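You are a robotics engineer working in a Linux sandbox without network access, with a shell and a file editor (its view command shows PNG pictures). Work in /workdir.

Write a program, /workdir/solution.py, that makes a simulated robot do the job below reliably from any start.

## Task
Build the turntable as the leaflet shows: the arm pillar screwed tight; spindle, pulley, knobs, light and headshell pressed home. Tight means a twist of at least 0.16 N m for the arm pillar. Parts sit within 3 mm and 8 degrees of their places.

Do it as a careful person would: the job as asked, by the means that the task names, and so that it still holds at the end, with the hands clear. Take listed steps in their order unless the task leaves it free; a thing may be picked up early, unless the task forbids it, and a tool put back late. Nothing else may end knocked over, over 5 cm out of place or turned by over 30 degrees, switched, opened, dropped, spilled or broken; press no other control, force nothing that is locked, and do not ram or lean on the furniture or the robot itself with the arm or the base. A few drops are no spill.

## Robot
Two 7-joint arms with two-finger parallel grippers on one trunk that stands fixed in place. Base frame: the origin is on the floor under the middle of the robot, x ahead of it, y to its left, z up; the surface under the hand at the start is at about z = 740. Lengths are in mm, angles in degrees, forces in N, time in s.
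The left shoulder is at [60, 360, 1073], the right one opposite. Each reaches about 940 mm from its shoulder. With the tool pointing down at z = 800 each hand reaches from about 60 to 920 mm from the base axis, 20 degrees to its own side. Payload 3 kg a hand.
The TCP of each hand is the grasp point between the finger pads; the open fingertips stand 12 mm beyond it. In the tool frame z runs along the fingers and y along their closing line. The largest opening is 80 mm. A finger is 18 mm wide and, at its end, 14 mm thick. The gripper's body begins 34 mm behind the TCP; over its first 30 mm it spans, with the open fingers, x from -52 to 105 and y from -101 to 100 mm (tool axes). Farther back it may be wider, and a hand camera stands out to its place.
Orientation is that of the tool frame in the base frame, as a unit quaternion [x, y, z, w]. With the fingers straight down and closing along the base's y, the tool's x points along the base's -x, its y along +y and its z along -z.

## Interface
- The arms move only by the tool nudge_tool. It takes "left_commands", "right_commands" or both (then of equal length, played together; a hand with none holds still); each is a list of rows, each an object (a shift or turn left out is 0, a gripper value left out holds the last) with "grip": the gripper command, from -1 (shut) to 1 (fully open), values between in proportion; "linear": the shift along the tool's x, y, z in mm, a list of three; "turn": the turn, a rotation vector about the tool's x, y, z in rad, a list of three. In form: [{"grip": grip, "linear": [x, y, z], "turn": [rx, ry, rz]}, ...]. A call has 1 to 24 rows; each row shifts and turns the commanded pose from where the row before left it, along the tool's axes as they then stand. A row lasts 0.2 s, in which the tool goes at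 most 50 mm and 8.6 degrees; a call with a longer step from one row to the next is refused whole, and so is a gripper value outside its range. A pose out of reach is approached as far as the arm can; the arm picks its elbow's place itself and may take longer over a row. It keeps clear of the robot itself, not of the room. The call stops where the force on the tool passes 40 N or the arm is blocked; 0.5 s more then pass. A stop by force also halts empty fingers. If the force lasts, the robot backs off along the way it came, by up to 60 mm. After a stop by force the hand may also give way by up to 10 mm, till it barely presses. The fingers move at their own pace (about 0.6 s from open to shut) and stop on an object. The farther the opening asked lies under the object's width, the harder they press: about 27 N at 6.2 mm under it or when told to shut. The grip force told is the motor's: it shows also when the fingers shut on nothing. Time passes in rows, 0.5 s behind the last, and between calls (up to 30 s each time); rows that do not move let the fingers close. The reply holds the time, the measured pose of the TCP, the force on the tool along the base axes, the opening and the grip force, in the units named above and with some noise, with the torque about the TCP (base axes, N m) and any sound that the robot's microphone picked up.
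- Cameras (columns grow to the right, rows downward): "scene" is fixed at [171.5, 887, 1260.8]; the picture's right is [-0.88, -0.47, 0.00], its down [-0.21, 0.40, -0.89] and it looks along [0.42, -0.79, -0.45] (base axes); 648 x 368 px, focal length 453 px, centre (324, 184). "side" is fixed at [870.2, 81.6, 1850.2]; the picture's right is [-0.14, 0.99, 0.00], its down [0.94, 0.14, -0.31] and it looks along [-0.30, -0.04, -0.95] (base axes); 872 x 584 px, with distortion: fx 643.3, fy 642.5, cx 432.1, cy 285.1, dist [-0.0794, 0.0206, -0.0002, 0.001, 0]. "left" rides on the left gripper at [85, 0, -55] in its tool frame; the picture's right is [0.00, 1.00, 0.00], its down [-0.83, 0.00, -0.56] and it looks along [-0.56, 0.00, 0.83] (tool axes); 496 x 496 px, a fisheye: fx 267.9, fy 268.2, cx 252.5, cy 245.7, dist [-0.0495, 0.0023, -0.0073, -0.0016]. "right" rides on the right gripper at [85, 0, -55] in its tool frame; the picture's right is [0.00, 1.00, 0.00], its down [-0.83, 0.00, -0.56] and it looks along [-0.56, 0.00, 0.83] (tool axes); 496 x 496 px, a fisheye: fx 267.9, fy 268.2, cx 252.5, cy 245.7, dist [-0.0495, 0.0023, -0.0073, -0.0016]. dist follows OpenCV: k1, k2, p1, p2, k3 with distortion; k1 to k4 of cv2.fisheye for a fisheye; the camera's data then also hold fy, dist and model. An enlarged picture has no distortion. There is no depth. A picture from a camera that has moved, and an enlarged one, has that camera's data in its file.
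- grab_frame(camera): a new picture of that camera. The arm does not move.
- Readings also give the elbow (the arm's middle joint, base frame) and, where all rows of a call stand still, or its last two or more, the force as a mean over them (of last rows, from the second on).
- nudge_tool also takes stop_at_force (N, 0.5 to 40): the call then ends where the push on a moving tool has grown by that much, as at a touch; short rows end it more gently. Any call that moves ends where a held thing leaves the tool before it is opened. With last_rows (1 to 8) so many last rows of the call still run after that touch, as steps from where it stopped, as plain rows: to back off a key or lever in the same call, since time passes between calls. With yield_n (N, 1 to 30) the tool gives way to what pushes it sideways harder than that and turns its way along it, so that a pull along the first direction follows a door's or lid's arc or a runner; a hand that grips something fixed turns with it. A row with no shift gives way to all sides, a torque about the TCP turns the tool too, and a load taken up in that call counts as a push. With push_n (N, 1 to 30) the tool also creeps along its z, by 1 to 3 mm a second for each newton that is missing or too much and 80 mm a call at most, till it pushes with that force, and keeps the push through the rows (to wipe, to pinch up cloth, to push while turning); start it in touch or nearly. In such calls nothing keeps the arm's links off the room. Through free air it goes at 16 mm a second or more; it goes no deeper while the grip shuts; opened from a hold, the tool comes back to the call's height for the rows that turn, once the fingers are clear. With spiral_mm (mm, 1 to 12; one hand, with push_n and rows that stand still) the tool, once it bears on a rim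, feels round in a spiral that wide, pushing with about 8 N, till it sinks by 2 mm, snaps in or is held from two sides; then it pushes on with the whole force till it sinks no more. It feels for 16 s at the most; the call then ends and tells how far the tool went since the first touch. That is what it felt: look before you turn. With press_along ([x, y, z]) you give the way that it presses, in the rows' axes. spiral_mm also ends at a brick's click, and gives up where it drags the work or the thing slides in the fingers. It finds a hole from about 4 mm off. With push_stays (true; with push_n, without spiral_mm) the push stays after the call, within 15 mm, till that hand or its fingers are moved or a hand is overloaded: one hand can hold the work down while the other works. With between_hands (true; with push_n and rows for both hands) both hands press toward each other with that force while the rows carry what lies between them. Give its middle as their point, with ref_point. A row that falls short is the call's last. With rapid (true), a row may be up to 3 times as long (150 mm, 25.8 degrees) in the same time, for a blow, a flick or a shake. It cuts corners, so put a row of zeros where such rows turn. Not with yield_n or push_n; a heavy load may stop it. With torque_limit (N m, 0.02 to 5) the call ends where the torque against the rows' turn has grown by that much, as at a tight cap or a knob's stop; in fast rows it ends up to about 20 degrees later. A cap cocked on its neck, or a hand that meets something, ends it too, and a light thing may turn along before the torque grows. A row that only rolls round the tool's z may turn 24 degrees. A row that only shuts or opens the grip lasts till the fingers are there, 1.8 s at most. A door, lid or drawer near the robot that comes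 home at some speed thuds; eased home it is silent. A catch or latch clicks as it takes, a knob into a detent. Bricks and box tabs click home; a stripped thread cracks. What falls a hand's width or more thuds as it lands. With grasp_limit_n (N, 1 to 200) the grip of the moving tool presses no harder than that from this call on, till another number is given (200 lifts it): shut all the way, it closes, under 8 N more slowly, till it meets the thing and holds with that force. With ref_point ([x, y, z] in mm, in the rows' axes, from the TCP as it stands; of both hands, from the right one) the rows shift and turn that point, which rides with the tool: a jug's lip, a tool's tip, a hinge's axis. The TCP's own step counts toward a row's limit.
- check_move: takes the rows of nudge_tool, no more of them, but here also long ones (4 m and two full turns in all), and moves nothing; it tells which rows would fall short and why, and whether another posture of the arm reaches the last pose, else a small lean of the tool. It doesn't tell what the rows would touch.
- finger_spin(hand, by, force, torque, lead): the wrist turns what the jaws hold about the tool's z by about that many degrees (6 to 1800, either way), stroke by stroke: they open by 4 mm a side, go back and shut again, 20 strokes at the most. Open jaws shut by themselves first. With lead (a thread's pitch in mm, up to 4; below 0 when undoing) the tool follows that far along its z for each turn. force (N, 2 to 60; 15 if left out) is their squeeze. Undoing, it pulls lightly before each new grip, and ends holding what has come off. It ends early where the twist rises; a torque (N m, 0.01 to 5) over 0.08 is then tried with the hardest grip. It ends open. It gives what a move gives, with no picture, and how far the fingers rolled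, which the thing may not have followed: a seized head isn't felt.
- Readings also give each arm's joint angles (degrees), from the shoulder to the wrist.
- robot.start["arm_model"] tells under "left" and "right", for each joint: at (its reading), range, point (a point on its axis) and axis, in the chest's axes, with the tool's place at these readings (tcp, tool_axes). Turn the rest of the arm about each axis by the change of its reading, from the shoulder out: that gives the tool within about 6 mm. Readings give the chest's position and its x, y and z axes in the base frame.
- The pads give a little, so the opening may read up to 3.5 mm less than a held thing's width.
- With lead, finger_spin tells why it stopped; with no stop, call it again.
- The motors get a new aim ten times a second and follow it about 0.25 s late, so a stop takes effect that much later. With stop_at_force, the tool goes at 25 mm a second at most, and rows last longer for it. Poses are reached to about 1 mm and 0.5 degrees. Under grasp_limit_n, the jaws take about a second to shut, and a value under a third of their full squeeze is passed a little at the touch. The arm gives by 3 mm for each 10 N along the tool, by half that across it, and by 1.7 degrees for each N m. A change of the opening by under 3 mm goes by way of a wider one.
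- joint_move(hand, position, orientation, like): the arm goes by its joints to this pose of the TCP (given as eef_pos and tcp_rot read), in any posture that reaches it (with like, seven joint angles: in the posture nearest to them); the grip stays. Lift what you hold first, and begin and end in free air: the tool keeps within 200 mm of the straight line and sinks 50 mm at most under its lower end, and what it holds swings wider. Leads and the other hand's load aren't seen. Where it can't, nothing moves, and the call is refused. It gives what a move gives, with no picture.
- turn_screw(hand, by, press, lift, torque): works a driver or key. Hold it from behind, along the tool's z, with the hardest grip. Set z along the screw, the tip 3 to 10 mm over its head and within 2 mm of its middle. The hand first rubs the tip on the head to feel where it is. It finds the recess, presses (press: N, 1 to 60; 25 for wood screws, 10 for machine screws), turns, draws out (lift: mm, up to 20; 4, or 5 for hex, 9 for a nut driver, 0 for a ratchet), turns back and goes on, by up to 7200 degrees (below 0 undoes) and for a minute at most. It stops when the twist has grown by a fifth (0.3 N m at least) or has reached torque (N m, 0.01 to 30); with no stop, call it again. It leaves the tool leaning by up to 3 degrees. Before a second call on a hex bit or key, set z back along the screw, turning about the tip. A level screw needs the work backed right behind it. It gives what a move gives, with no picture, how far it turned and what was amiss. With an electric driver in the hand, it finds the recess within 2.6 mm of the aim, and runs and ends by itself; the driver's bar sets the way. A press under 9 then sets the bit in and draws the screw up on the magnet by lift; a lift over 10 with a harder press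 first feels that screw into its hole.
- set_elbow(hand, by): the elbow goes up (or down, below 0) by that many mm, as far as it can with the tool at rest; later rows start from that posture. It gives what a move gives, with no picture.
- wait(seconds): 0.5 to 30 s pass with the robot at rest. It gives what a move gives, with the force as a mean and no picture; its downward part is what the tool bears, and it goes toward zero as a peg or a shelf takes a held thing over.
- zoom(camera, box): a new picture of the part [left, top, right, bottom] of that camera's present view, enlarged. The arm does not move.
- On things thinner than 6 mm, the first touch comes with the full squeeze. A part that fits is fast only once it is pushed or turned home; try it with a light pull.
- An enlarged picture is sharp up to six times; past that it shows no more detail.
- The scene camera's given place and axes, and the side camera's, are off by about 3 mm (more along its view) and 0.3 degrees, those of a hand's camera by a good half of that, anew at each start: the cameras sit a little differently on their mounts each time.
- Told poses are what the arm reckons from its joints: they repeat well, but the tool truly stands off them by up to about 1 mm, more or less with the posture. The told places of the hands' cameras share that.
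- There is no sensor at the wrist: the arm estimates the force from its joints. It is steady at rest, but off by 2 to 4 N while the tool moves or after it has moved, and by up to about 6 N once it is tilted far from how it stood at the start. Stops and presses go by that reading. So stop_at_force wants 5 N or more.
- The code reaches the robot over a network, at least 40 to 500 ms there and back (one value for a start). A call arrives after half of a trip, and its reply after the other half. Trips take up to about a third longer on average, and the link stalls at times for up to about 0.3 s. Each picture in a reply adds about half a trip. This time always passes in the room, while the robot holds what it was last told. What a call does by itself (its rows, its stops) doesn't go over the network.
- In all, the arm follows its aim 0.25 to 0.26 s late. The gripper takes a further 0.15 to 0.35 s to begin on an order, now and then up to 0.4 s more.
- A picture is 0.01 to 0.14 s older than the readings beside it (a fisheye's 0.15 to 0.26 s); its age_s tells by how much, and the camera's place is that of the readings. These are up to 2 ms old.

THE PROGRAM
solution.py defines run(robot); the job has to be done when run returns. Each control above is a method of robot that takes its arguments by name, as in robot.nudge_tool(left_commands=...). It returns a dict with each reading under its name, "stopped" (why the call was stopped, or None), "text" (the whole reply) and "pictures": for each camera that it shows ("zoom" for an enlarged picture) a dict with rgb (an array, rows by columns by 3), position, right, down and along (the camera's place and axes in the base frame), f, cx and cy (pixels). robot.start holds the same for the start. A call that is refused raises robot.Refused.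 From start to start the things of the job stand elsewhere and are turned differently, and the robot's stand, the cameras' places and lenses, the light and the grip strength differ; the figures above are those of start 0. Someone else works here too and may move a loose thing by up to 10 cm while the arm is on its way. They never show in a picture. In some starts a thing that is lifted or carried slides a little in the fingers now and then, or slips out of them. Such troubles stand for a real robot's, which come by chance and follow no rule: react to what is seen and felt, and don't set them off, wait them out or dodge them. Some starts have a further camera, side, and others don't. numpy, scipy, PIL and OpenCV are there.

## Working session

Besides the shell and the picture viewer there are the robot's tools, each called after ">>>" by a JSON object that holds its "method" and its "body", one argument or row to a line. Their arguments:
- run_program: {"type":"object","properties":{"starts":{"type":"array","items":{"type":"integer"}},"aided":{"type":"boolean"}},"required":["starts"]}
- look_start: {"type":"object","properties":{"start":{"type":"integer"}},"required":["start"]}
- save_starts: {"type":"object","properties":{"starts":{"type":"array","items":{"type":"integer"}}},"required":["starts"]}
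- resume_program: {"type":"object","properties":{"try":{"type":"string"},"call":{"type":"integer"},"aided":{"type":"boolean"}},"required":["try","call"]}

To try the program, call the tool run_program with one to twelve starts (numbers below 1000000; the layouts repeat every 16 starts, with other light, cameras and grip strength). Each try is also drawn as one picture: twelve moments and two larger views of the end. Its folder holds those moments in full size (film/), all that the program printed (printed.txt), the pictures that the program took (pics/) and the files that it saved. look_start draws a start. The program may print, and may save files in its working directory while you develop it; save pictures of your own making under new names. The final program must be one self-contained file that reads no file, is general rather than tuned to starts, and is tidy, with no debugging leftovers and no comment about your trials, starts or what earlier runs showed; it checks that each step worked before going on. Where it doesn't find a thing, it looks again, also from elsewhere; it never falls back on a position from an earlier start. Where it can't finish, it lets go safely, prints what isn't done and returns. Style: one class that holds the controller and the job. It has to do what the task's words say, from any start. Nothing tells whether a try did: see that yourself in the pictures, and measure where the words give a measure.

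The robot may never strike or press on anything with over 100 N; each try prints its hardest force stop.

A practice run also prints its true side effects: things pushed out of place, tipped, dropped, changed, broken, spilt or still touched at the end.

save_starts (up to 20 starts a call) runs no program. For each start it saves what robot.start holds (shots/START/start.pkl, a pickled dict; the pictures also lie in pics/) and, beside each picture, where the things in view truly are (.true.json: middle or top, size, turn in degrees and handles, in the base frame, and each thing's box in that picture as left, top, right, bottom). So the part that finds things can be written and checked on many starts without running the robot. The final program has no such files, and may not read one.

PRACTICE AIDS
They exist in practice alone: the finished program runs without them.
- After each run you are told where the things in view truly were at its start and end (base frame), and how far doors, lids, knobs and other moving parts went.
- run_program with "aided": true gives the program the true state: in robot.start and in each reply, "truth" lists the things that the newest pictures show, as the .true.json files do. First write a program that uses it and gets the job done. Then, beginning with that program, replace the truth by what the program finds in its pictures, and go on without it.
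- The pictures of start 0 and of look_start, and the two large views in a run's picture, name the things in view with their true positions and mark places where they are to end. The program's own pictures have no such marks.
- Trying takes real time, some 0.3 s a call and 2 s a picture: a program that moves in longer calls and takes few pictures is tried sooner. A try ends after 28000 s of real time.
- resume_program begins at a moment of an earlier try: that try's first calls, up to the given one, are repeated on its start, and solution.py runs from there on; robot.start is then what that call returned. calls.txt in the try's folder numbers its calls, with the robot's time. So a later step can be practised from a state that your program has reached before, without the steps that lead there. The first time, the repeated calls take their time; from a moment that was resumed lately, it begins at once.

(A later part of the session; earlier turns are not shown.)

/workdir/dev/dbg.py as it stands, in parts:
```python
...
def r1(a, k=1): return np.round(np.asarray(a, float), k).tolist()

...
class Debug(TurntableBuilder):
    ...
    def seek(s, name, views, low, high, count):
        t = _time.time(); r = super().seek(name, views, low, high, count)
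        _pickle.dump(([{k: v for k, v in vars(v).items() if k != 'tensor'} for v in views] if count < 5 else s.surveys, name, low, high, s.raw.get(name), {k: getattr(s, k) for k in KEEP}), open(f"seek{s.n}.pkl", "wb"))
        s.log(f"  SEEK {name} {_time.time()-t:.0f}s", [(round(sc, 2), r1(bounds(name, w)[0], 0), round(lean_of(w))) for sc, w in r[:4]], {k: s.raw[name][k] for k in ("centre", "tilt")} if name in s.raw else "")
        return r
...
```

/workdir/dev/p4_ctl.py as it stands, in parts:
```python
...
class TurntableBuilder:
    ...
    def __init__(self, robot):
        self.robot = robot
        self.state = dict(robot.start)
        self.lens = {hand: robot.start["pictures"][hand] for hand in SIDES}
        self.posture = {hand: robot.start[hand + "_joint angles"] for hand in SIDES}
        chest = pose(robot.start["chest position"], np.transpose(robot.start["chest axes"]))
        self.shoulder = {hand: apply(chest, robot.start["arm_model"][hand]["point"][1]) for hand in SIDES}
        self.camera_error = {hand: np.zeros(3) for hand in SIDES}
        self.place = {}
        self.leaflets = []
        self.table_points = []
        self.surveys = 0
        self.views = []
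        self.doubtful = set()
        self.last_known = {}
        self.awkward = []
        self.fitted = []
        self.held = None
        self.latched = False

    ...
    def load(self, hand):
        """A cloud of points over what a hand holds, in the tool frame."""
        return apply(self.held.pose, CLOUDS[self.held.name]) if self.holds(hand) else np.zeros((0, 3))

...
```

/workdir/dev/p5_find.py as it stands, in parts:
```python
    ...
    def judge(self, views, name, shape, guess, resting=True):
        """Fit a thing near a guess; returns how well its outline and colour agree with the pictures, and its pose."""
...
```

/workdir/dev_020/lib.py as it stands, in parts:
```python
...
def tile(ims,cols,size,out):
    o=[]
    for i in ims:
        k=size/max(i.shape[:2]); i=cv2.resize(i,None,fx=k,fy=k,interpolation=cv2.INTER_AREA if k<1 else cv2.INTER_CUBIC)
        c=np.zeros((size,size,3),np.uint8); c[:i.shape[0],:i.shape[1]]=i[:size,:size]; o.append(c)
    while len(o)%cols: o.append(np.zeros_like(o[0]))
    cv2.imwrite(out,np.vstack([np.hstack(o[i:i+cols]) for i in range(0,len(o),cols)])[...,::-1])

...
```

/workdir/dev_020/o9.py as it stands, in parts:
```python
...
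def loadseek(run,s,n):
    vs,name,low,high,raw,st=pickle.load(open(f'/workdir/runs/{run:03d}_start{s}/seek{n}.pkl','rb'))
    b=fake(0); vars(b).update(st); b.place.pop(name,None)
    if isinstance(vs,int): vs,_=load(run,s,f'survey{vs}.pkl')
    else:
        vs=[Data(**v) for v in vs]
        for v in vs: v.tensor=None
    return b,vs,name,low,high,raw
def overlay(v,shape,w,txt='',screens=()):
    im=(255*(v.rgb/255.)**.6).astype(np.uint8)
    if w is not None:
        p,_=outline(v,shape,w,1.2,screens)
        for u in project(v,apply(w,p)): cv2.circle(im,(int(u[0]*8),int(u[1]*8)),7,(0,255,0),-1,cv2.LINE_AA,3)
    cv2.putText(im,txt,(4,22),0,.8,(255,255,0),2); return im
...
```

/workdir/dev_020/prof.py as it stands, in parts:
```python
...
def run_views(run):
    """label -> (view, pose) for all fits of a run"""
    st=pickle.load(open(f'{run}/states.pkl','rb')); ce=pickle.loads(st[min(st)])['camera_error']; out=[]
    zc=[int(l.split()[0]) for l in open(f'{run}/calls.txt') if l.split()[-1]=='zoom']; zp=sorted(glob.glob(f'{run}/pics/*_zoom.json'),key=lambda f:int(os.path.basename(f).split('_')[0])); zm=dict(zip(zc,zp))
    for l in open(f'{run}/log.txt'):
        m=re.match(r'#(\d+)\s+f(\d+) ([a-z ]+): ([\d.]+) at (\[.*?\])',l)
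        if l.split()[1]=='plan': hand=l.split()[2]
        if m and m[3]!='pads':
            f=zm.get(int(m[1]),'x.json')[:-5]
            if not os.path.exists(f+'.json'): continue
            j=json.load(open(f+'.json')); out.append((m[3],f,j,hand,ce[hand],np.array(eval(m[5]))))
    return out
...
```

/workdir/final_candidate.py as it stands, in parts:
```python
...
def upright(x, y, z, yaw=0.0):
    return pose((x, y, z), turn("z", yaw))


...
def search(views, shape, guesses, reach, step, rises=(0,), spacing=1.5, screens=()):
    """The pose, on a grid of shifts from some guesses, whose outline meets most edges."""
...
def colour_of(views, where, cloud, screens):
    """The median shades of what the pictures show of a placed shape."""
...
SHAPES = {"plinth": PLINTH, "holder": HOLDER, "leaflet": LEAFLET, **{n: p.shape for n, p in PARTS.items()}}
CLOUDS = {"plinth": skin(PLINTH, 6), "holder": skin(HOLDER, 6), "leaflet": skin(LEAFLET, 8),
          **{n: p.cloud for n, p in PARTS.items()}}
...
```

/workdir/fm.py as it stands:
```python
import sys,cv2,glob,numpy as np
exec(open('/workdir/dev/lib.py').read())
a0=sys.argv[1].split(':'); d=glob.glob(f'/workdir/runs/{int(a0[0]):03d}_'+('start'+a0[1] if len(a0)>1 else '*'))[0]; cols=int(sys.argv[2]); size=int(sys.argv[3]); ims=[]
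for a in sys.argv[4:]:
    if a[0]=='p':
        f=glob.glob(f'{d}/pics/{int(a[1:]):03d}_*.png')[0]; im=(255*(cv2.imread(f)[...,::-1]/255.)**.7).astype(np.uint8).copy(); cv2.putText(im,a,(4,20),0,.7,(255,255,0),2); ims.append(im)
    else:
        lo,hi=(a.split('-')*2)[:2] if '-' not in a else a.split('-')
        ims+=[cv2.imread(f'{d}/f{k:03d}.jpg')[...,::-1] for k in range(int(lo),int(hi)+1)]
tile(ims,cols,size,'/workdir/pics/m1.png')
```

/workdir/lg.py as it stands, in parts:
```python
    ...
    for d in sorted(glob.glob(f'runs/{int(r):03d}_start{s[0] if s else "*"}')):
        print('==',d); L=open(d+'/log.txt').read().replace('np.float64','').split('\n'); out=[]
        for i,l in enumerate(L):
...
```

```bash
cd /workdir && awk -F'[# ]' '$2>=473 && $2<=516' runs/021_start28/log.txt | cut -c1-260 | sed 's/np.float64//g' | grep -v "^#[0-9]* *f[0-9]* "; awk -F'[# ]' '$2>=562 && $2<=610' runs/021_start28/log.txt | cut -c1-260 | sed 's/np.float64//g' | grep -v "^#[0-9]* *f[0-9]* " | head -12; grep -h "finger_spin" runs/02[01]*/log.txt | cut -c1-240 | sed 's/np.float64//g;s/the commanded.*one//' | head -30
```

```text
#473   SEEK arm pillar 1s [((0.71), [660.0, 259.0, 767.0], 0), ((0.09), [651.0, 251.0, 751.0], 107), ((0.09), [662.0, 241.0, 751.0], 107), ((0.08), [672.0, 249.0, 751.0], 107)] {'centre': [660.0, 260.0, 766.0], 'tilt': 0
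#473   INSPECT arm pillar [660.0, 260.0, 766.0] -> 0.71 ([659.6, 258.9, 766.7], 0) {'centre': [660.0, 260.0, 766.0], 'tilt': 0, 'yaw': 140.0}
#473   0s lean 0 -> 0 width 30 open 54
#473   plan left cost 0.9 final True [-78.0, -0.0, 0.0] [-37.0, -0.0, -0.0] [0.0, 0.0, 20.0] [660.0, 259.0, 741.0] [721.0, 118.0, 784.0]
#488 INSTALL arm pillar held=True sim 750 real 1210
#509   advance 16.7:0 14.6:0 13.6:-0 12.2:-0 10.6:1 9.3:1 7.8:2 3.8:0 3.8:4 3.8:6 3.8:10 3.8:3 grip 28.9 26.0
#510   finger_spin stopped=None heard=None 1090.0 [44.8, 40.0]
#511   finger_spin stopped=None heard=None 910.0 [45.1, 40.0]
#512   finger_spin stopped=None heard=None 900.0 [45.4, 40.0]
#513   finger_spin stopped=None heard=None 900.0 [28.1, 40.0]
#516 SETBACK the arm pillar does not get tight
#562   SEEK arm pillar 2s [((0.69), [719.0, 116.0, 812.0], 0), ((0.69), [719.0, 116.0, 811.0], 0), ((0.67), [719.0, 116.0, 811.0], 0), ((0.57), [719.0, 116.0, 813.0], 0)] {'centre': [719.0, 116.0, 810.0], 'tilt': 0}
#562   INSPECT arm pillar [721.0, 118.0, 810.0] -> 0.69 ([718.8, 115.9, 811.6], 0) {'centre': [719.0, 116.0, 810.0], 'tilt': 0, 'yaw': -175.0}
#562   0s lean 0 -> 0 width 30 open 54
#562   plan left cost 0.8 final True [-37.0, -0.0, -0.0] [-37.0, -0.0, -0.0] [0.0, 0.0, 20.0] [719.0, 116.0, 786.0] [719.0, 117.0, 784.0]
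#577 INSTALL arm pillar held=True sim 1164 real 1774
#582   advance 1.5:0 1.5:4 1.5:6 1.5:10 1.5:2 grip 29.2 25.7
#583   finger_spin stopped=the twist at the wrist rose to the torque asked for heard=None 17.0 [44.8, 40.0]
#587 INSTALL arm rest held=False sim 1192 real 1814
#587   0s lean 0 -> 0 width 8 open 41
#587   plan right cost 2.7 final True [69.0, 0.0, 0.0] [-7.0, -0.0, -0.0] [0.0, 0.0, 41.0] [594.0, -129.0, 748.0] [709.0, 42.0, 772.0]
#604 INSTALL arm rest held=True sim 1216 real 1842
#345   finger_spin stopped=None heard=None 1060.0 [29.0, 45.5]
#346   finger_spin stopped=the twist at the wrist rose to the torque asked for heard=None 21.0 [29.0, 46.0]
#350   finger_spin stopped=None heard=None 1030.0 [29.1, 44.7]
#351   finger_spin stopped=the twist at the wrist rose to the torque asked for heard=None 69.0 [29.1, 44.7]
#412   finger_spin stopped=None heard=None 1060.0 [28.7, 44.9]
#413   finger_spin stopped=the twist at the wrist rose to the torque asked for heard=None 2.0 [28.7, 44.9]
#338   finger_spin stopped=None heard=None 1030.0 [28.6, 45.1]
#339   finger_spin stopped=the twist at the wrist rose to the torque asked for heard=None 41.0 [28.6, 44.9]
#353   finger_spin stopped=None heard=None 1060.0 [29.2, 45.4]
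#354   finger_spin stopped=the twist at the wrist rose to the torque asked for heard=None 27.0 [29.2, 45.0]
#367   finger_spin stopped=None heard=None 1050.0 [28.4, 45.2]
#368   finger_spin stopped=the twist at the wrist rose to the torque asked for heard=None 130.0 [28.4, 45.2]
#397   finger_spin stopped=None heard=None 1050.0 [28.9, 45.2]
#398   finger_spin stopped=the twist at the wrist rose to the torque asked for heard=None 129.0 [28.9, 44.8]
#345   finger_spin stopped=None heard=None 1050.0 [28.3, 45.1]
#346   finger_spin stopped=None heard=None 541.0 [28.3, 45.1]
#347   finger_spin stopped=the twist at the wrist rose to the torque asked for heard=None 300.0 [28.3, 44.9]
#510   finger_spin stopped=None heard=None 1090.0 [44.8, 40.0]
#511   finger_spin stopped=None heard=None 910.0 [45.1, 40.0]
#512   finger_spin stopped=None heard=None 900.0 [45.4, 40.0]
#513   finger_spin stopped=None heard=None 900.0 [28.1, 40.0]
#583   finger_spin stopped=the twist at the wrist rose to the torque asked for heard=None 17.0 [44.8, 40.0]
#340   finger_spin stopped=None heard=None 1040.0 [29.1, 45.2]
#341   finger_spin stopped=the twist at the wrist rose to the torque asked for heard=None 183.0 [29.1, 45.8]
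#342   finger_spin stopped=the twist at the wrist rose to the torque asked for heard=None 1061.0 [45.1, 23.4]
```

```bash
cd /workdir && cat dev/t10.py; grep -l "1061.0" runs/02*/log.txt; awk -F'[# ]' '$2>=318 && $2<=350' $(grep -l "1061.0" runs/02*/log.txt) | cut -c1-220 | sed 's/np.float64//g'; echo; awk -F'[# ]' '$2>=689 && $2<=762' runs/021_start28/log.txt | cut -c1-200 | sed 's/np.float64//g'; tail -60 runs/021_start28/moves.txt | head -0
```

```text
def extra(r): return {k: v for k, v in r.items() if not k.startswith(("left", "right", "chest")) and k not in ("text", "truth", "pictures")}
def run(robot):
    revive(robot); b = Debug(robot); h = "right"
    T = b.tool(h); way = -T[:3, 0]; T = shifted(T, UP * -1.3 + way * 4)
    for dz, dy in ((1.8, 0), (-1.8, 0), (0, 2.2), (1.3, -1.5), (-2.5, 1)):
        b.settle(h, shifted(T, (0, dy, dz)))
        r = b.call("nudge_tool", right_commands=[{}, {}], push_n=8, spiral_mm=3, press_along=[-1, 0, 0])
        b.call("wait", seconds=.5)
        print(dz, dy, r1(b.tool(h)[:3, 3]), b.force(h), extra(r))
        b.look(h, b.tool(h)[:3, 3], 40)
        print("   ", r1(b.truth["plinth"][:3, 3]), r1(b.truth["headshell"][:3, 3]))
        b.slide(h, way * ((T[:3, 3] - b.tool(h)[:3, 3]) @ way - 2), 1.5); b.settle(h, T)
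runs/021_start8/log.txt
#318   f73 arm pillar: 0.63 at [763.5, 34.1, 740.5] d [-0.6, 0.3, 0.0] rot [-0.0, -0.0, 0.0] err [0.5, 0.1, 0.5] tilt 0
#318   f74 arm pillar: 0.66 at [763.0, 34.2, 740.8] d [-1.1, 0.3, 0.3] rot [0.2, 1.2, -0.0] err [0.0, 0.2, 0.8] tilt 0
#320   f75 held arm pillar: 0.50 at [763.4, 34.3, 740.6] d [-0.3, 0.1, -0.0] rot [0.1, -0.0, 0.0] err [0.4, 0.3, 0.6] tilt 0
#320 INSTALL arm pillar held=True sim 471 real 795
#324   f76 plinth wide: 0.79 at [477.7, 66.7, 784.1] d [-0.0, 0.1, 0.0] rot [-0.0, -0.0, -0.1] err [-0.3, -0.3, 0.1] tilt 0
#324   f77 plinth near: 0.70 at [477.9, 66.6, 784.1] d [0.2, -0.1, 0.0] rot [-0.0, 0.0, 0.0] err [-0.1, -0.4, 0.1] tilt 0
#325   f78 held arm pillar: 0.63 at [375.6, 11.1, 838.0] d [0.1, -0.0, 0.1] rot [0.0, 1.5, 0.0] err [0.6, 0.1, 1.0] tilt 0
#341   advance 17.5:0 15.7:1 14.5:1 12.8:1 11.6:1 9.9:1 8.6:1 4.5:-0 4.5:4 4.5:9 4.5:1 grip 29.0 20.2
#342   finger_spin stopped=the twist at the wrist rose to the torque asked for heard=None 1061.0 [45.1, 23.4]
#346   f79 seated arm pillar: 0.64 at [375.9, 11.2, 784.5] d [0.4, -0.8, 0.4] rot [-0.0, -0.2, -0.0] err [-0.1, -0.8, 0.5] tilt 0
#346 INSTALL arm rest held=False sim 588 real 972
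#346   0s lean 1 -> 0 width 8 open 41
#346   plan right cost 1.1 final True [0.0, -1.0, 0.0] [88.0, -0.0, -0.0] [0.0, 0.0, 41.0] [584.0, -94.0, 747.0] [378.0, 86.0, 772.0]
#350   f80 arm rest: 0.62 at [584.9, -93.0, 747.3] d [0.1, -0.1, 0.0] rot [-0.1, -0.1, -1.1] err [1.9, -1.0, -0.7] tilt 0
#350   f81 arm rest: 0.64 at [585.0, -93.0, 747.9] d [0.2, -0.1, 0.6] rot [-0.1, -0.6, -1.6] err [2.0, -1.0, -0.1] tilt 0

#689   f131 seated platter: 0.88 at [573.5, 84.7, 785.7] d [-0.1, 0.1, 1.6] rot [1.1, -0.6, -0.0] err [0.5, 0.7, -0.3] tilt 0
#689 INSTALL record weight held=False sim 1329 real 2010
#689   0s lean 0 -> 0 width 31 open 55
#689   plan right cost 15.6 final True [2.0, 25.0, 0.0] [59.0, 25.0, 0.0] [0.0, 0.0, 22.2] [913.0, -313.0, 737.0] [574.0, 85.0, 827.0]
#694   f132 record weight: 0.28 at [917.6, -315.1, 737.3] d [0.0, -0.1, 0.0] rot [-0.0, -0.0, 0.0] err [6.6, -0.1, -2.7] tilt 0
#694   f133 record weight: 0.32 at [917.0, -315.1, 738.1] d [-0.6, -0.1, 0.9] rot [-0.5, -0.5, -0.0] err [6.0, -0.1, -1.9] tilt 0
#696   f134 record weight: 0.20 at [916.8, -313.1, 737.3] d [-0.3, 0.0, 0.0] rot [-0.0, 0.0, -0.0] err [5.8, 1.9, -2.7] tilt 0
#696   f135 record weight: 0.22 at [915.9, -313.0, 737.9] d [-1.2, 0.1, 0.6] rot [1.2, 1.4, 0.0] err [4.9, 2.0, -2.1] tilt 0
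#696 SETBACK the record weight is not where it was
#738 SURVEY 41s [[791.0, 41.0], [812.0, 823.0]] doubtful [] missing [] off []
#738 INSTALL record weight held=False sim 1392 real 2127
#744   SEEK record weight 1s [((0.57), [913.0, -315.0, 751.0], 0), ((0.11), [917.0, -319.0, 751.0], 180), ((0.11), [917.0, -315.0, 758.0], 117), ((0.09), [917.0
#744   INSPECT record weight [912.0, -314.0, 750.0] -> 0.57 ([912.9, -314.7, 751.2], 0) {'centre': [911.0, -315.0, 751.0], 'tilt': 0, 'yaw': 108.0}
#744   0s lean 0 -> 0 width 31 open 55
#744   plan right cost 14.1 final True [2.0, 20.0, 0.0] [58.0, 20.0, 0.0] [0.0, 0.0, 21.9] [913.0, -315.0, 740.0] [574.0, 85.0, 828.0]
#751   f136 record weight: 0.38 at [914.9, -313.8, 740.2] d [-0.2, 0.4, 0.0] rot [0.0, -0.0, 0.0] err [3.9, 1.2, 0.2] tilt 0
#751   f137 record weight: 0.61 at [912.8, -314.5, 742.8] d [-2.3, -0.4, 2.6] rot [-0.3, 0.8, 0.0] err [1.8, 0.5, 2.8] tilt 0
#753   f138 record weight: 0.40 at [912.7, -314.5, 742.8] d [-0.1, -0.0, 0.0] rot [0.0, 0.0, -0.0] err [1.7, 0.5, 2.8] tilt 0
#753   f139 record weight: 0.40 at [912.7, -314.5, 742.8] d [-0.2, -0.0, 0.1] rot [0.0, 0.2, -0.0] err [1.7, 0.5, 2.8] tilt 0
#761   f140 record weight: 0.18 at [914.4, -315.4, 742.8] d [0.1, -0.4, 0.0] rot [0.0, 0.0, 0.0] err [3.4, -0.4, 2.8] tilt 0
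#761   f141 record weight: 0.21 at [912.6, -314.8, 743.2] d [-1.6, 0.2, 0.4] rot [1.4, 1.9, 0.0] err [1.6, 0.2, 3.2] tilt 0
#761 SETBACK the record weight is not where it was
```

```bash
cd /workdir && python3 fm.py 21:28 4 380 132 134 136-141; awk -F'[# ]' '$2>=1010 && $2<=1266' runs/021_start28/log.txt | cut -c1-210 | sed 's/np.float64//g' | grep -v "SEEK\|f[0-9]* counterweight:\|plinth" ; grep -n "" runs/021_start28/moves.txt | awk '$(NF-1)>3' | cut -c1-200
```

```text
#1023   f188 held counterweight: 0.58 at [677.8, -315.8, 739.2] d [-0.1, -0.2, 0.0] rot [-0.0, -0.5, -0.1] err [3.8, 0.2, -0.8] tilt 90
#1023 INSTALL counterweight held=True sim 1898 real 2764
#1025 SETBACK the right hand did not get where it should: it fell short
#1025 INSTALL counterweight held=True sim 1907 real 2783
#1026 SETBACK the right hand did not get where it should: it fell short
#1026 INSTALL counterweight held=True sim 1908 real 2785
#1027 SETBACK the right hand did not get where it should: it fell short
#1027 INSTALL counterweight held=True sim 1910 real 2786
#1030   f189 held counterweight: 0.60 at [677.7, -316.7, 769.4] d [0.0, -0.0, -0.2] rot [-0.0, -1.1, -0.0] err [3.7, 0.3, -0.6] tilt 90
#1046   advance 15.8:0 14.6:-0 13.6:-1 11.3:-0 10.1:-1 8.3:-2 7.2:-2 5.2:-1 4.0:-1 2.8:-1 1.3:-2 0.6:1 0.6:3 0.6:7 0.6:2 grip 21.9 25.8
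#1048 INSTALL counterweight held=False sim 1942 real 2840
#1053   INSPECT counterweight [677.0, -317.0, 751.0] -> 0.66 ([674.9, -315.9, 750.9], 0) {'centre': [674.0, -316.0, 751.0], 'tilt': 90, 'yaw': -92.0}
#1053   1s lean 0 -> 0 width 22 open 46
#1053   plan right cost 25.8 final True [-2.0, 15.0, 0.0] [83.0, 15.0, -0.0] [0.0, 0.0, 15.9] [675.0, -316.0, 740.0] [722.0, 144.0, 821.0]
#1065   f196 held counterweight: 0.86 at [676.9, -315.5, 740.1] d [-1.1, 0.1, -0.0] rot [-0.0, 0.5, -0.1] err [1.9, 0.5, 0.1] tilt 90
#1065 INSTALL counterweight held=True sim 1968 real 2878
#1067 SETBACK the right hand did not get where it should: it fell short
#1067 INSTALL counterweight held=True sim 1977 real 2898
#1068 SETBACK the right hand did not get where it should: it fell short
#1068 INSTALL counterweight held=True sim 1978 real 2900
#1069 SETBACK the right hand did not get where it should: it fell short
#1069 INSTALL counterweight held=True sim 1979 real 2902
#1072   f197 held counterweight: 0.76 at [678.8, -316.3, 768.3] d [0.0, -0.0, 0.0] rot [-0.0, 0.0, -0.0] err [2.8, 0.7, 0.3] tilt 90
#1088   advance 16.5:0 15.1:0 13.5:0 11.9:1 10.7:1 8.8:2 7.8:1 6.1:2 5.1:0 3.5:1 2.2:2 0.5:-0 0.4:3 0.4:7 0.4:3 grip 21.9 26.2
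#1090 INSTALL counterweight held=False sim 2011 real 2950
#1095   INSPECT counterweight [676.0, -316.0, 751.0] -> 0.66 ([676.3, -314.7, 751.1], 0) {'centre': [675.0, -316.0, 751.0], 'tilt': 90, 'yaw': -92.0}
#1095   1s lean 0 -> 0 width 22 open 46
#1095   plan right cost 26.6 final False [-2.0, -35.0, 0.0] [180.0, -35.0, 0.0] [0.0, 0.0, 17.0] [676.0, -315.0, 740.0] [560.0, 320.0, 740.0]
#1110   f204 held counterweight: 0.61 at [677.5, -317.9, 737.2] d [0.2, 0.0, -0.0] rot [-0.0, 0.1, -0.2] err [2.5, 1.1, -2.8] tilt 90
#1114   f205 held counterweight: 0.67 at [559.8, 323.5, 773.4] d [0.1, 0.0, -0.3] rot [-0.0, 0.4, 0.0] err [-0.2, 0.5, -1.6] tilt 91
#1131   advance 15.6:0 14.5:1 13.1:2 11.8:1 10.1:2 8.8:0 7.7:0 6.0:1 4.4:1 3.1:1 1.4:0 0.1:0 -0.9:0 -1.8:4 -1.9:5 -1.8:4 grip 21.9 25.7
#1133 INSTALL counterweight held=False sim 2076 real 3055
#1140   INSPECT counterweight [560.0, 320.0, 751.0] -> 0.68 ([561.4, 320.0, 751.7], 0) {'centre': [561.0, 320.0, 751.0], 'tilt': 90, 'yaw': 90.0}
#1140   0s lean 0 -> 0 width 22 open 46
#1140   plan left cost 1.0 final True [-0.0, -0.0, 0.0] [-97.0, 0.0, 0.0] [0.0, 0.0, 14.0] [561.0, 320.0, 741.0] [722.0, 144.0, 821.0]
#1155   f212 held counterweight: 0.81 at [560.9, 319.3, 741.2] d [0.6, 0.1, 0.0] rot [0.1, -0.0, 0.1] err [-0.1, 0.3, 1.2] tilt 90
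#1155 INSTALL counterweight held=True sim 2113 real 3097
#1156   nudge_tool stopped=stopped in row 14 (left hand): the held thing left the tool; the commanded pose is now the measured one heard=thud  [0.0, 31.9]
#1157 SETBACK the counterweight has slipped from the left hand
#1197 SURVEY 28s [[793.0, 40.0], [812.0, 823.0]] doubtful ['counterweight'] missing [] off []
#1197 INSTALL counterweight held=False sim 2162 real 3192
#1203   INSPECT counterweight [522.0, 320.0, 751.0] -> 0.67 ([523.1, 318.7, 751.4], 0) {'centre': [523.0, 319.0, 751.0], 'tilt': 90, 'yaw': 90.0}
#1203   0s lean 0 -> 0 width 22 open 46
#1203   plan left cost 1.1 final True [-0.0, -0.0, -0.0] [-98.0, 0.0, -0.0] [0.0, 0.0, 14.0] [523.0, 319.0, 740.0] [723.0, 144.0, 821.0]
#1218   f219 held counterweight: 0.84 at [522.8, 319.3, 741.0] d [0.2, 0.0, -0.0] rot [0.0, 0.3, -0.1] err [-0.2, 0.3, 1.0] tilt 90
#1218 INSTALL counterweight held=True sim 2220 real 3243
#1219   nudge_tool stopped=None heard=thud  [0.0, 31.9]
#1220 SETBACK the counterweight has slipped from the left hand
#1260 SURVEY 23s [[793.0, 40.0], [812.0, 823.0]] doubtful [] missing [] off []
#1260 INSTALL counterweight held=False sim 2270 real 3341
#1266   INSPECT counterweight [758.0, 197.0, 751.0] -> 0.60 ([758.8, 196.1, 751.2], 0) {'centre': [758.0, 196.0, 751.0], 'tilt': 90, 'yaw': 55.0}
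#1266 SETBACK there is no way to take the counterweight to its seat
75:right [706.0, -160.0, 865.0] [44.0, 1.0, 0.0] 18 586 [16.0, 36.0, 1.0, 98.0, -0.0, 45.0, -26.0] 163.2 14.4
162:left [380.0, 542.0, 1031.0] [0.0, 0.0, -0.0] 15 325 [-3.0, -32.0, -26.0, 154.0, -16.0, 57.0, -17.0] 4.5 0.4
175:right [384.0, -542.0, 1034.0] [0.0, 0.0, 0.0] 15 329 [-43.0, -30.0, 13.0, 153.0, 8.0, 56.0, -36.0] 4.7 0.4
256:right [915.0, -316.0, 822.0] [2.0, 25.0, 0.0] 46 695 [-1.0, 68.0, 7.0, 56.0, -10.0, 31.0, 6.0] 4.5 0.5
304:right [914.0, -314.0, 782.0] [2.0, 20.0, -0.0] 46 713 [3.0, 77.0, 1.0, 42.0, -2.0, 41.0, 2.0] 3.5 0.3
326:left [611.0, -200.0, 855.0] [161.0, -4.0, -0.0] -108 684 [30.0, 60.0, 27.0, 62.0, -30.0, 60.0, -141.0] 331.4 102.0
359:left [379.0, 538.0, 1037.0] [0.0, -0.0, 0.0] 16 326 [-13.0, -32.0, -16.0, 154.0, -10.0, 57.0, -21.0] 3.2 0.5
386:right [724.0, 161.0, 879.0] [81.0, 15.0, 0.0] -1 719 [29.0, 76.0, 23.0, 29.0, -12.0, 66.0, -44.0] 14.8 1.9
387:right [723.0, 162.0, 878.0] [81.0, 15.0, -0.0] -2 719 [30.0, 77.0, 22.0, 27.0, -11.0, 67.0, -44.0] 13.3 1.4
388:right [723.0, 163.0, 879.0] [81.0, 15.0, 0.0] -1 719 [30.0, 76.0, 22.0, 28.0, -11.0, 66.0, -44.0] 13.6 1.6
400:right [724.0, 163.0, 879.0] [81.0, 16.0, -0.0] -2 717 [32.0, 82.0, 21.0, 18.0, -9.0, 70.0, -46.0] 12.5 1.9
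401:right [724.0, 164.0, 880.0] [82.0, 16.0, -0.0] -2 719 [31.0, 78.0, 21.0, 25.0, -10.0, 67.0, -46.0] 12.4 1.4
402:right [723.0, 165.0, 880.0] [82.0, 16.0, -0.0] -2 719 [31.0, 78.0, 20.0, 26.0, -10.0, 67.0, -45.0] 11.6 1.4
417:right [558.0, 323.0, 791.0] [179.0, -35.0, -1.0] -65 708 [52.0, 76.0, 14.0, 44.0, -56.0, 51.0, -94.0] 4.7 0.6
432:left [565.0, 316.0, 900.0] [-2.0, 0.0, -0.0] 48 420 [9.0, 9.0, -4.0, 136.0, 1.0, 35.0, 2.0] 214.3 94.7
459:left [676.0, 211.0, 900.0] [-74.0, 0.0, -0.0] -15 547 [7.0, 27.0, 8.0, 108.0, -4.0, 45.0, -57.0] 62.3 24.1
477:left [378.0, 539.0, 1033.0] [-0.0, 0.0, 0.0] 16 322 [-36.0, -30.0, 7.0, 154.0, 4.0, 56.0, -33.0] 3.1 0.4
```

View /workdir/pics/m1.png

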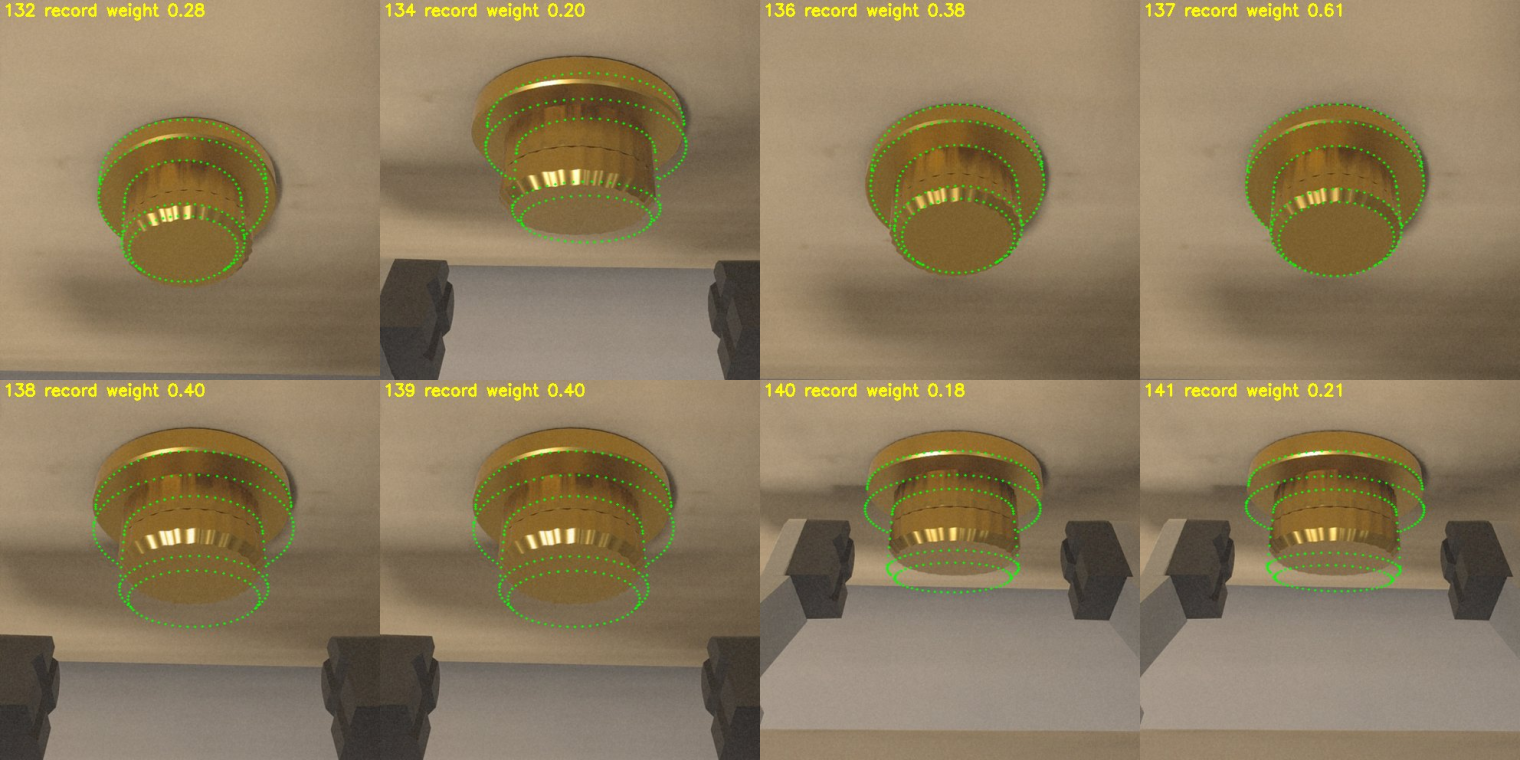

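```bash
cd /workdir && cat dev/o9.py; cat dev/o8.py; cat dev/off.py | head -60
```

```text
exec(open('/workdir/dev/off.py').read())
def loadseek(run,s,n):
    vs,name,low,high,raw,st=pickle.load(open(f'/workdir/runs/{run:03d}_start{s}/seek{n}.pkl','rb'))
    b=fake(0); vars(b).update(st); b.place.pop(name,None)
    if isinstance(vs,int): vs,_=load(run,s,f'survey{vs}.pkl')
    else:
        vs=[Data(**v) for v in vs]
        for v in vs: v.tensor=None
    return b,vs,name,low,high,raw
def overlay(v,shape,w,txt='',screens=()):
    im=(255*(v.rgb/255.)**.6).astype(np.uint8)
    if w is not None:
        p,_=outline(v,shape,w,1.2,screens)
        for u in project(v,apply(w,p)): cv2.circle(im,(int(u[0]*8),int(u[1]*8)),7,(0,255,0),-1,cv2.LINE_AA,3)
    cv2.putText(im,txt,(4,22),0,.8,(255,255,0),2); return im
if __name__=='__main__':
    ims=[]
    for a in sys.argv[1:]:
        b,vs,name,low,high,raw=loadseek(*map(int,a.split(':')))
        sc,w=b.seek(name,vs,low,high,3)[0]
        print(a,name,round(sc,2),round(lean_of(w)),r1(colour_of(vs,w,CLOUDS[name],[]),2),COLOURS[name],refine(vs,SHAPES[name],w,(1,1,1,1,1,1),window=1.5,spacing=1.5)[1])
        ims+=[overlay(vs[0],SHAPES[name],w,f'{a} {sc:.2f}'),overlay(vs[1],SHAPES[name],None)]
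    tile(ims,4,450,'pics/m1.png')
exec(open('/workdir/dev/off.py').read())
class B(TurntableBuilder):
    def judge(s,views,name,shape,guess):
        r=super().judge(views,name,shape,guess); s.J.append((name,*r)); return r
for a in sys.argv[1:]:
    run,s,k,*seek=a.split(':'); f=f'runs/{int(run):03d}_start{s}/survey{k}.pkl'
    d=pickle.load(open(f,'rb')); vs,t=load(int(run),s,f'survey{k}.pkl'); b=fake(0,B); b.J=[]; b.fitted=list(d[2]) if len(d)>2 else []
    t0=time.time(); b.identify(vs); o=[]
    for n in PARTS:
        if n in b.fitted or n not in t: continue
        tr=max([sc for m,sc,w in b.J if m==n and norm(w[:3,3]-t[n][:3,3])<5],default=0); fa=max([sc for m,sc,w in b.J if m==n and norm(w[:3,3]-t[n][:3,3])>=5],default=0)
        o.append(f"{n.split()[0][:5]}{n[-1]} {tr:.2f}/{fa:.2f}")
    print(a,f'{time.time()-t0:.0f}s',' '.join(o),flush=True)
    for n in seek:
        t0=time.time(); b.place.pop(n,None); r=b.seek(n,vs,*TABLE_AREA,10)
        print('   seek',n,f'{time.time()-t0:.0f}s',[(round(sc,2),r1(bounds(n,w)[0],0),round(lean_of(w))) for sc,w in r[:8]],flush=True)
import pickle,glob,time,sys,os
for f in ('p0_head','p1_geom','p2_vis','p2b_find','p3_models'): exec(open(f'/workdir/dev/{f}.py').read())
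exec(''.join(open(f'/workdir/dev/{f}.py').read() for f in('p4_ctl','p5_find','p6_plan','p7_job')))
exec(open('/workdir/dev/dbg.py').read())
def fake(s=0,cls=TurntableBuilder): return cls(Data(start=pickle.load(open(f'/workdir/shots/{s}/start.pkl','rb')),Refused=KeyError))
def load(run,s,name='survey.pkl'):
    vs,truth=pickle.load(open(glob.glob(f'/workdir/runs/{run:03d}_start{s}/**/{name}',recursive=True)[0],'rb'))[:2]
    vs=[Data(**v) for v in vs]
    for v in vs: v.screens=moved(fingers(80)+[PALM],v.tool); v.tensor=None
    return vs,truth
def tile(ims,cols,size,out):
    o=[]
    for i in ims:
        k=size/max(i.shape[:2]); i=cv2.resize(i,None,fx=k,fy=k,interpolation=cv2.INTER_AREA if k<1 else cv2.INTER_CUBIC)
        c=np.zeros((size,size,3),np.uint8); c[:i.shape[0],:i.shape[1]]=i[:size,:size]; o.append(c)
    while len(o)%cols: o.append(np.zeros_like(o[0]))
    cv2.imwrite(out,np.vstack([np.hstack(o[i:i+cols]) for i in range(0,len(o),cols)])[...,::-1])
```

```bash
cd /workdir && python3 dev/o9.py 21:15:540 21:15:689 20:9:584 20:6:710
```

```text
21:15:540 headshell 0.45 0 [4.62, 0.52, -0.53] (4.55, 0.53, -0.56) 0.5273208056546952
21:15:689 headshell 0.51 0 [4.72, 0.52, -0.53] (4.55, 0.53, -0.56) 0.5717577818884189
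20:9:584 headshell 0.43 0 [4.51, 0.54, -0.6] (4.55, 0.53, -0.56) 0.4892346702206079
20:6:710 headshell 0.48 0 [4.4, 0.54, -0.49] (4.55, 0.53, -0.56) 0.5529225537595865
```

View /workdir/pics/m1.png

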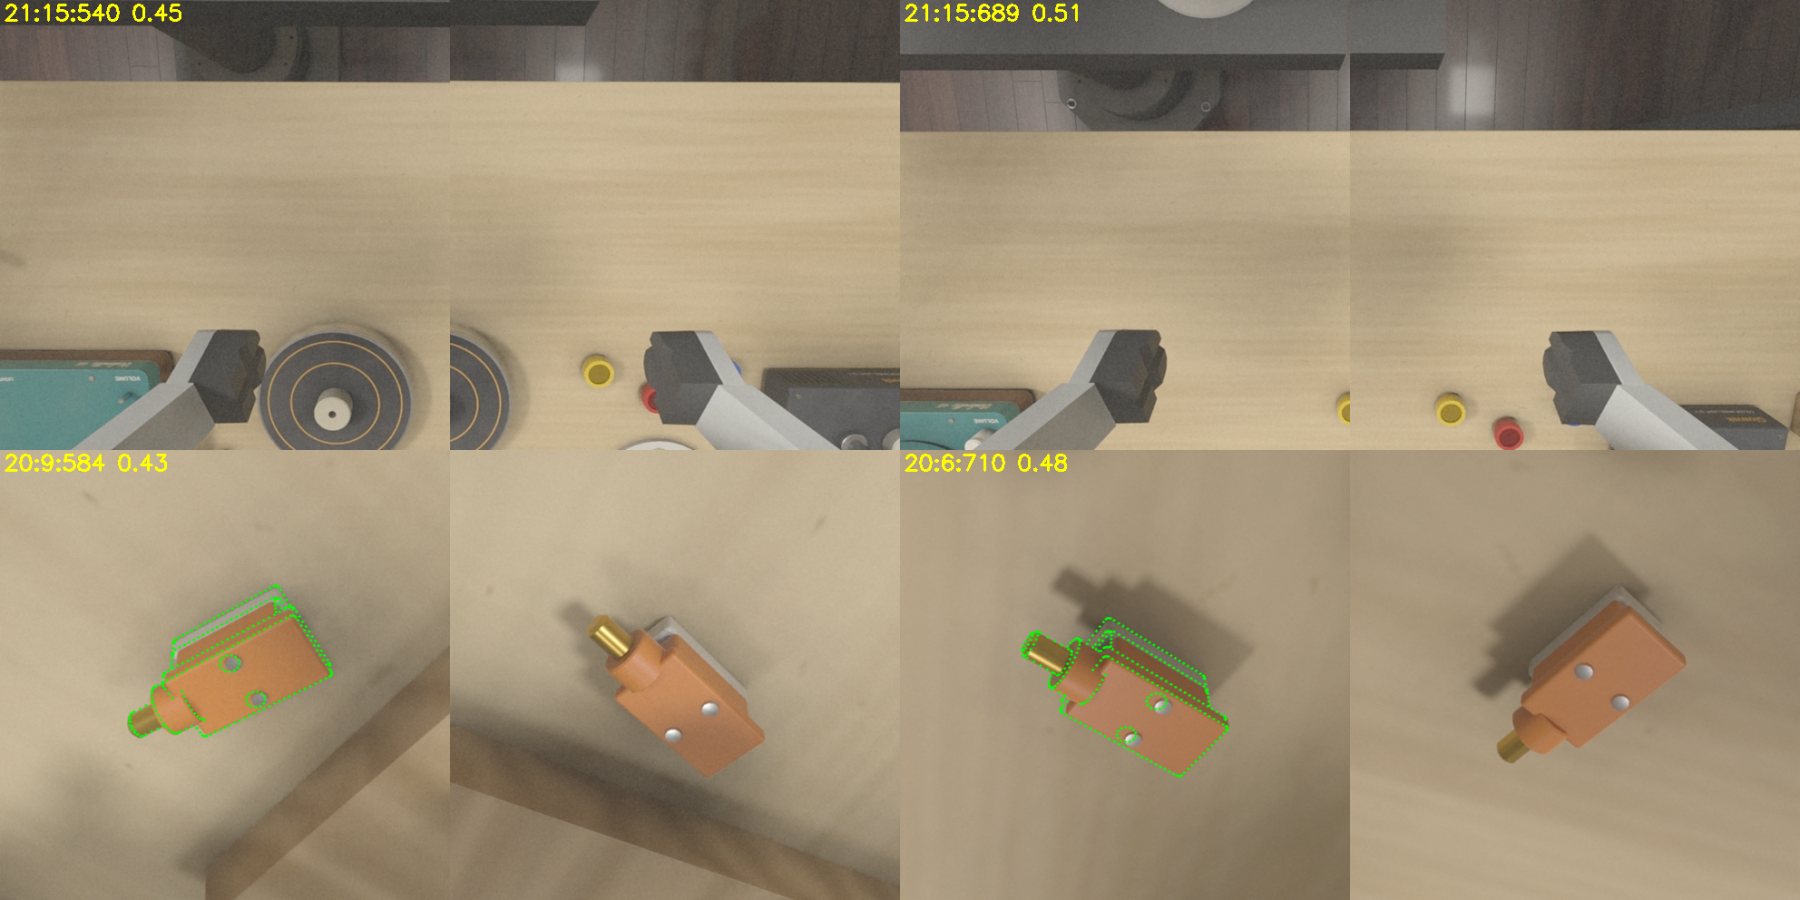

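```bash
cd /workdir && sed -i 's/open(f"seek{s.n}.pkl", "wb")/open(f"seek{s.n}{chr(115) if count >= 5 else str()}.pkl", "wb")/' dev/dbg.py && python3 dev/o9.py 21:15:627 21:15:619 && cp pics/m1.png pics/m2.png; grep -n "headshell" runs/021_start15/log.txt | grep " f[0-9]" | cut -c1-150
```

```text
21:15:627 headshell 0.57 0 [4.63, 0.52, -0.51] (4.55, 0.53, -0.56) 0.552317824201958
21:15:619 headshell 0.09 166 [4.53, 0.13, -0.26] (4.55, 0.53, -0.56) 0.10315438770495812
232:#714   f124 headshell: 0.55 at [463.2, -278.0, 739.9] d [0.0, -0.3, 0.0] rot [-0.0, 0.0, -0.7] err [1.2, -1.0, -0.1] tilt 90
233:#714   f125 headshell: 0.66 at [462.1, -277.4, 741.6] d [-1.0, 0.4, 1.8] rot [0.6, 0.3, -0.7] err [0.1, -0.4, 1.6] tilt 90
234:#716   f126 headshell: 0.52 at [462.8, -277.6, 740.0] d [0.1, -0.1, 0.1] rot [-0.0, -0.0, -0.2] err [0.8, -0.6, -0.0] tilt 90
235:#716   f127 headshell: 0.55 at [462.0, -277.1, 741.0] d [-0.7, 0.4, 1.2] rot [0.4, 0.1, -0.0] err [0.0, -0.1, 1.0] tilt 90
236:#724   f128 headshell: 0.55 at [462.8, -278.9, 740.0] d [0.0, 0.2, 0.0] rot [-0.0, -0.0, 0.2] err [0.8, -1.9, 0.0] tilt 90
237:#724   f129 headshell: 0.61 at [462.6, -278.9, 740.5] d [-0.1, 0.2, 0.5] rot [-0.5, -0.3, 0.1] err [0.6, -1.9, 0.5] tilt 90
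238:#726   f130 held headshell: 0.55 at [463.6, -278.1, 740.4] d [-0.9, 0.0, -0.0] rot [0.0, 0.0, 0.8] err [1.6, -1.1, 0.4] tilt 90
242:#730   f133 held headshell: 0.53 at [543.5, -115.9, 881.2] d [0.0, 0.0, 0.3] rot [0.0, 1.0, -0.0] err [1.5, 0.1, 0.2] tilt 90
245:#752   f134 seated headshell: 0.62 at [557.7, -90.0, 817.9] d [-0.2, -0.4, 0.6] rot [0.3, 0.2, 0.8] err [0.7, -0.0, 1.9] tilt 91
```

View /workdir/pics/m1.png

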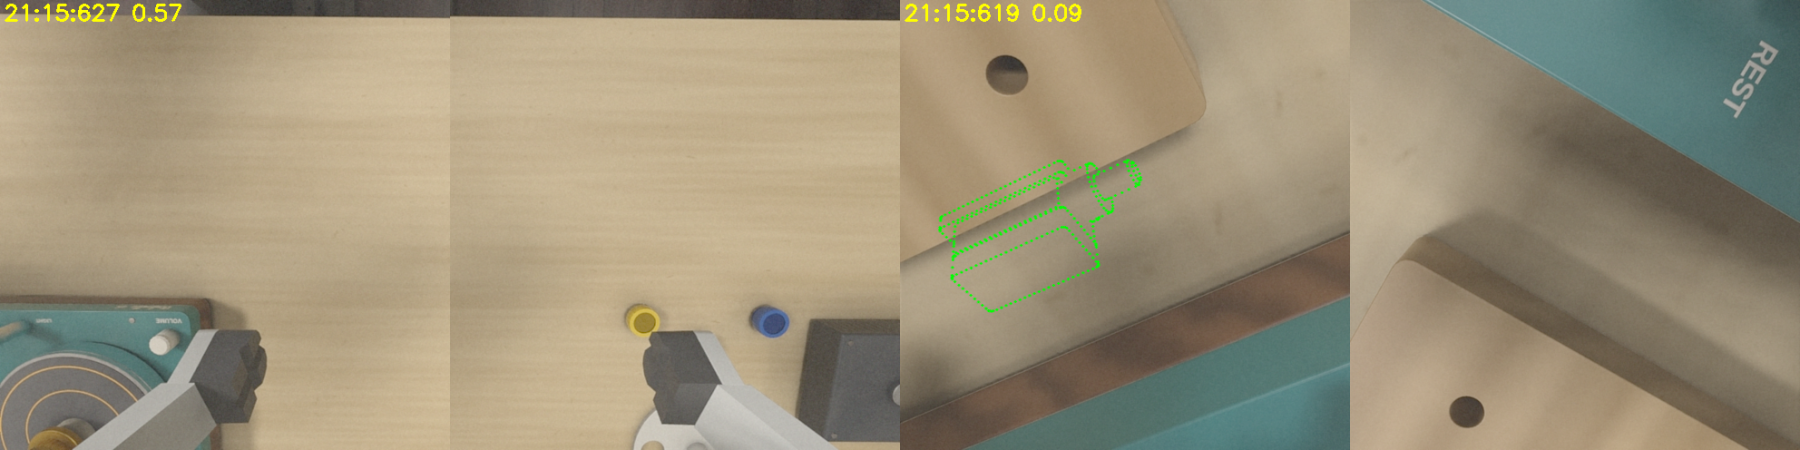

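```bash
cd /workdir && python3 - <<'E'
exec(open('/workdir/dev/o9.py').read().split("if __name__")[0])
import json
d='runs/021_start15'
fs=sorted(glob.glob(d+'/pics/*_zoom.json'))
def view(f):
    j=json.load(open(f)); rgb=cv2.imread(f.replace('.json','.png'))[...,::-1].copy()
    return j,rgb
sel=[]
for f in fs:
    j,rgb=view(f); e=np.array(j['position']); a=np.array(j['along']); p=np.array([462,-277,750.])
    if norm(np.cross(p-e,a))<12 and norm(p-e)<230: sel.append((f,j,rgb))
print([f[-14:] for f,_,_ in sel])
b,_,_,_,_,_=loadseek(21,15,619)
ims=[]
for f,j,rgb in sel[:8]:
    v=Data(rgb=rgb,eye=np.array(j['position']),axes=np.array([j['right'],j['down'],j['along']]),focal=j['f'],centre=np.array([j['cx'],j['cy']]),tensor=None,screens=[])
    w=upright(463,-278,740,-122-90+0)
    best=max((b.judge([v],'headshell',SHAPES['headshell'],search([v],SHAPES['headshell'],[upright(462.8,-277.6,740,y+k) for k in(-3,0,3)],4,.5)) for y in(-122,)),key=itemgetter(0))
    print(f[-14:],round(best[0],2),r1(best[1][:3,3]),r1(colour_of([v],best[1],CLOUDS['headshell'],[]),2))
    ims.append(overlay(v,SHAPES['headshell'],best[1],f[-13:-10]))
tile(ims,4,400,'pics/m1.png')
E
```

```text
['/584_zoom.json', '/586_zoom.json', '/659_zoom.json', '/661_zoom.json', '/740_zoom.json', '/743_zoom.json', '/769_zoom.json']
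/584_zoom.json 0.18 [462.8, -277.3, 739.9] [4.02, 0.54, -0.5]
/586_zoom.json 0.19 [461.6, -278.3, 739.9] [4.06, 0.53, -0.48]
/659_zoom.json 0.31 [463.0, -277.5, 739.9] [4.18, 0.51, -0.45]
/661_zoom.json 0.23 [461.7, -278.6, 739.9] [4.09, 0.53, -0.48]
/740_zoom.json 0.33 [462.1, -277.7, 739.9] [4.23, 0.51, -0.45]
/743_zoom.json 0.22 [461.9, -278.2, 739.9] [4.16, 0.52, -0.47]
/769_zoom.json 0.42 [463.4, -277.2, 740.2] [4.16, 0.53, -0.47]
```

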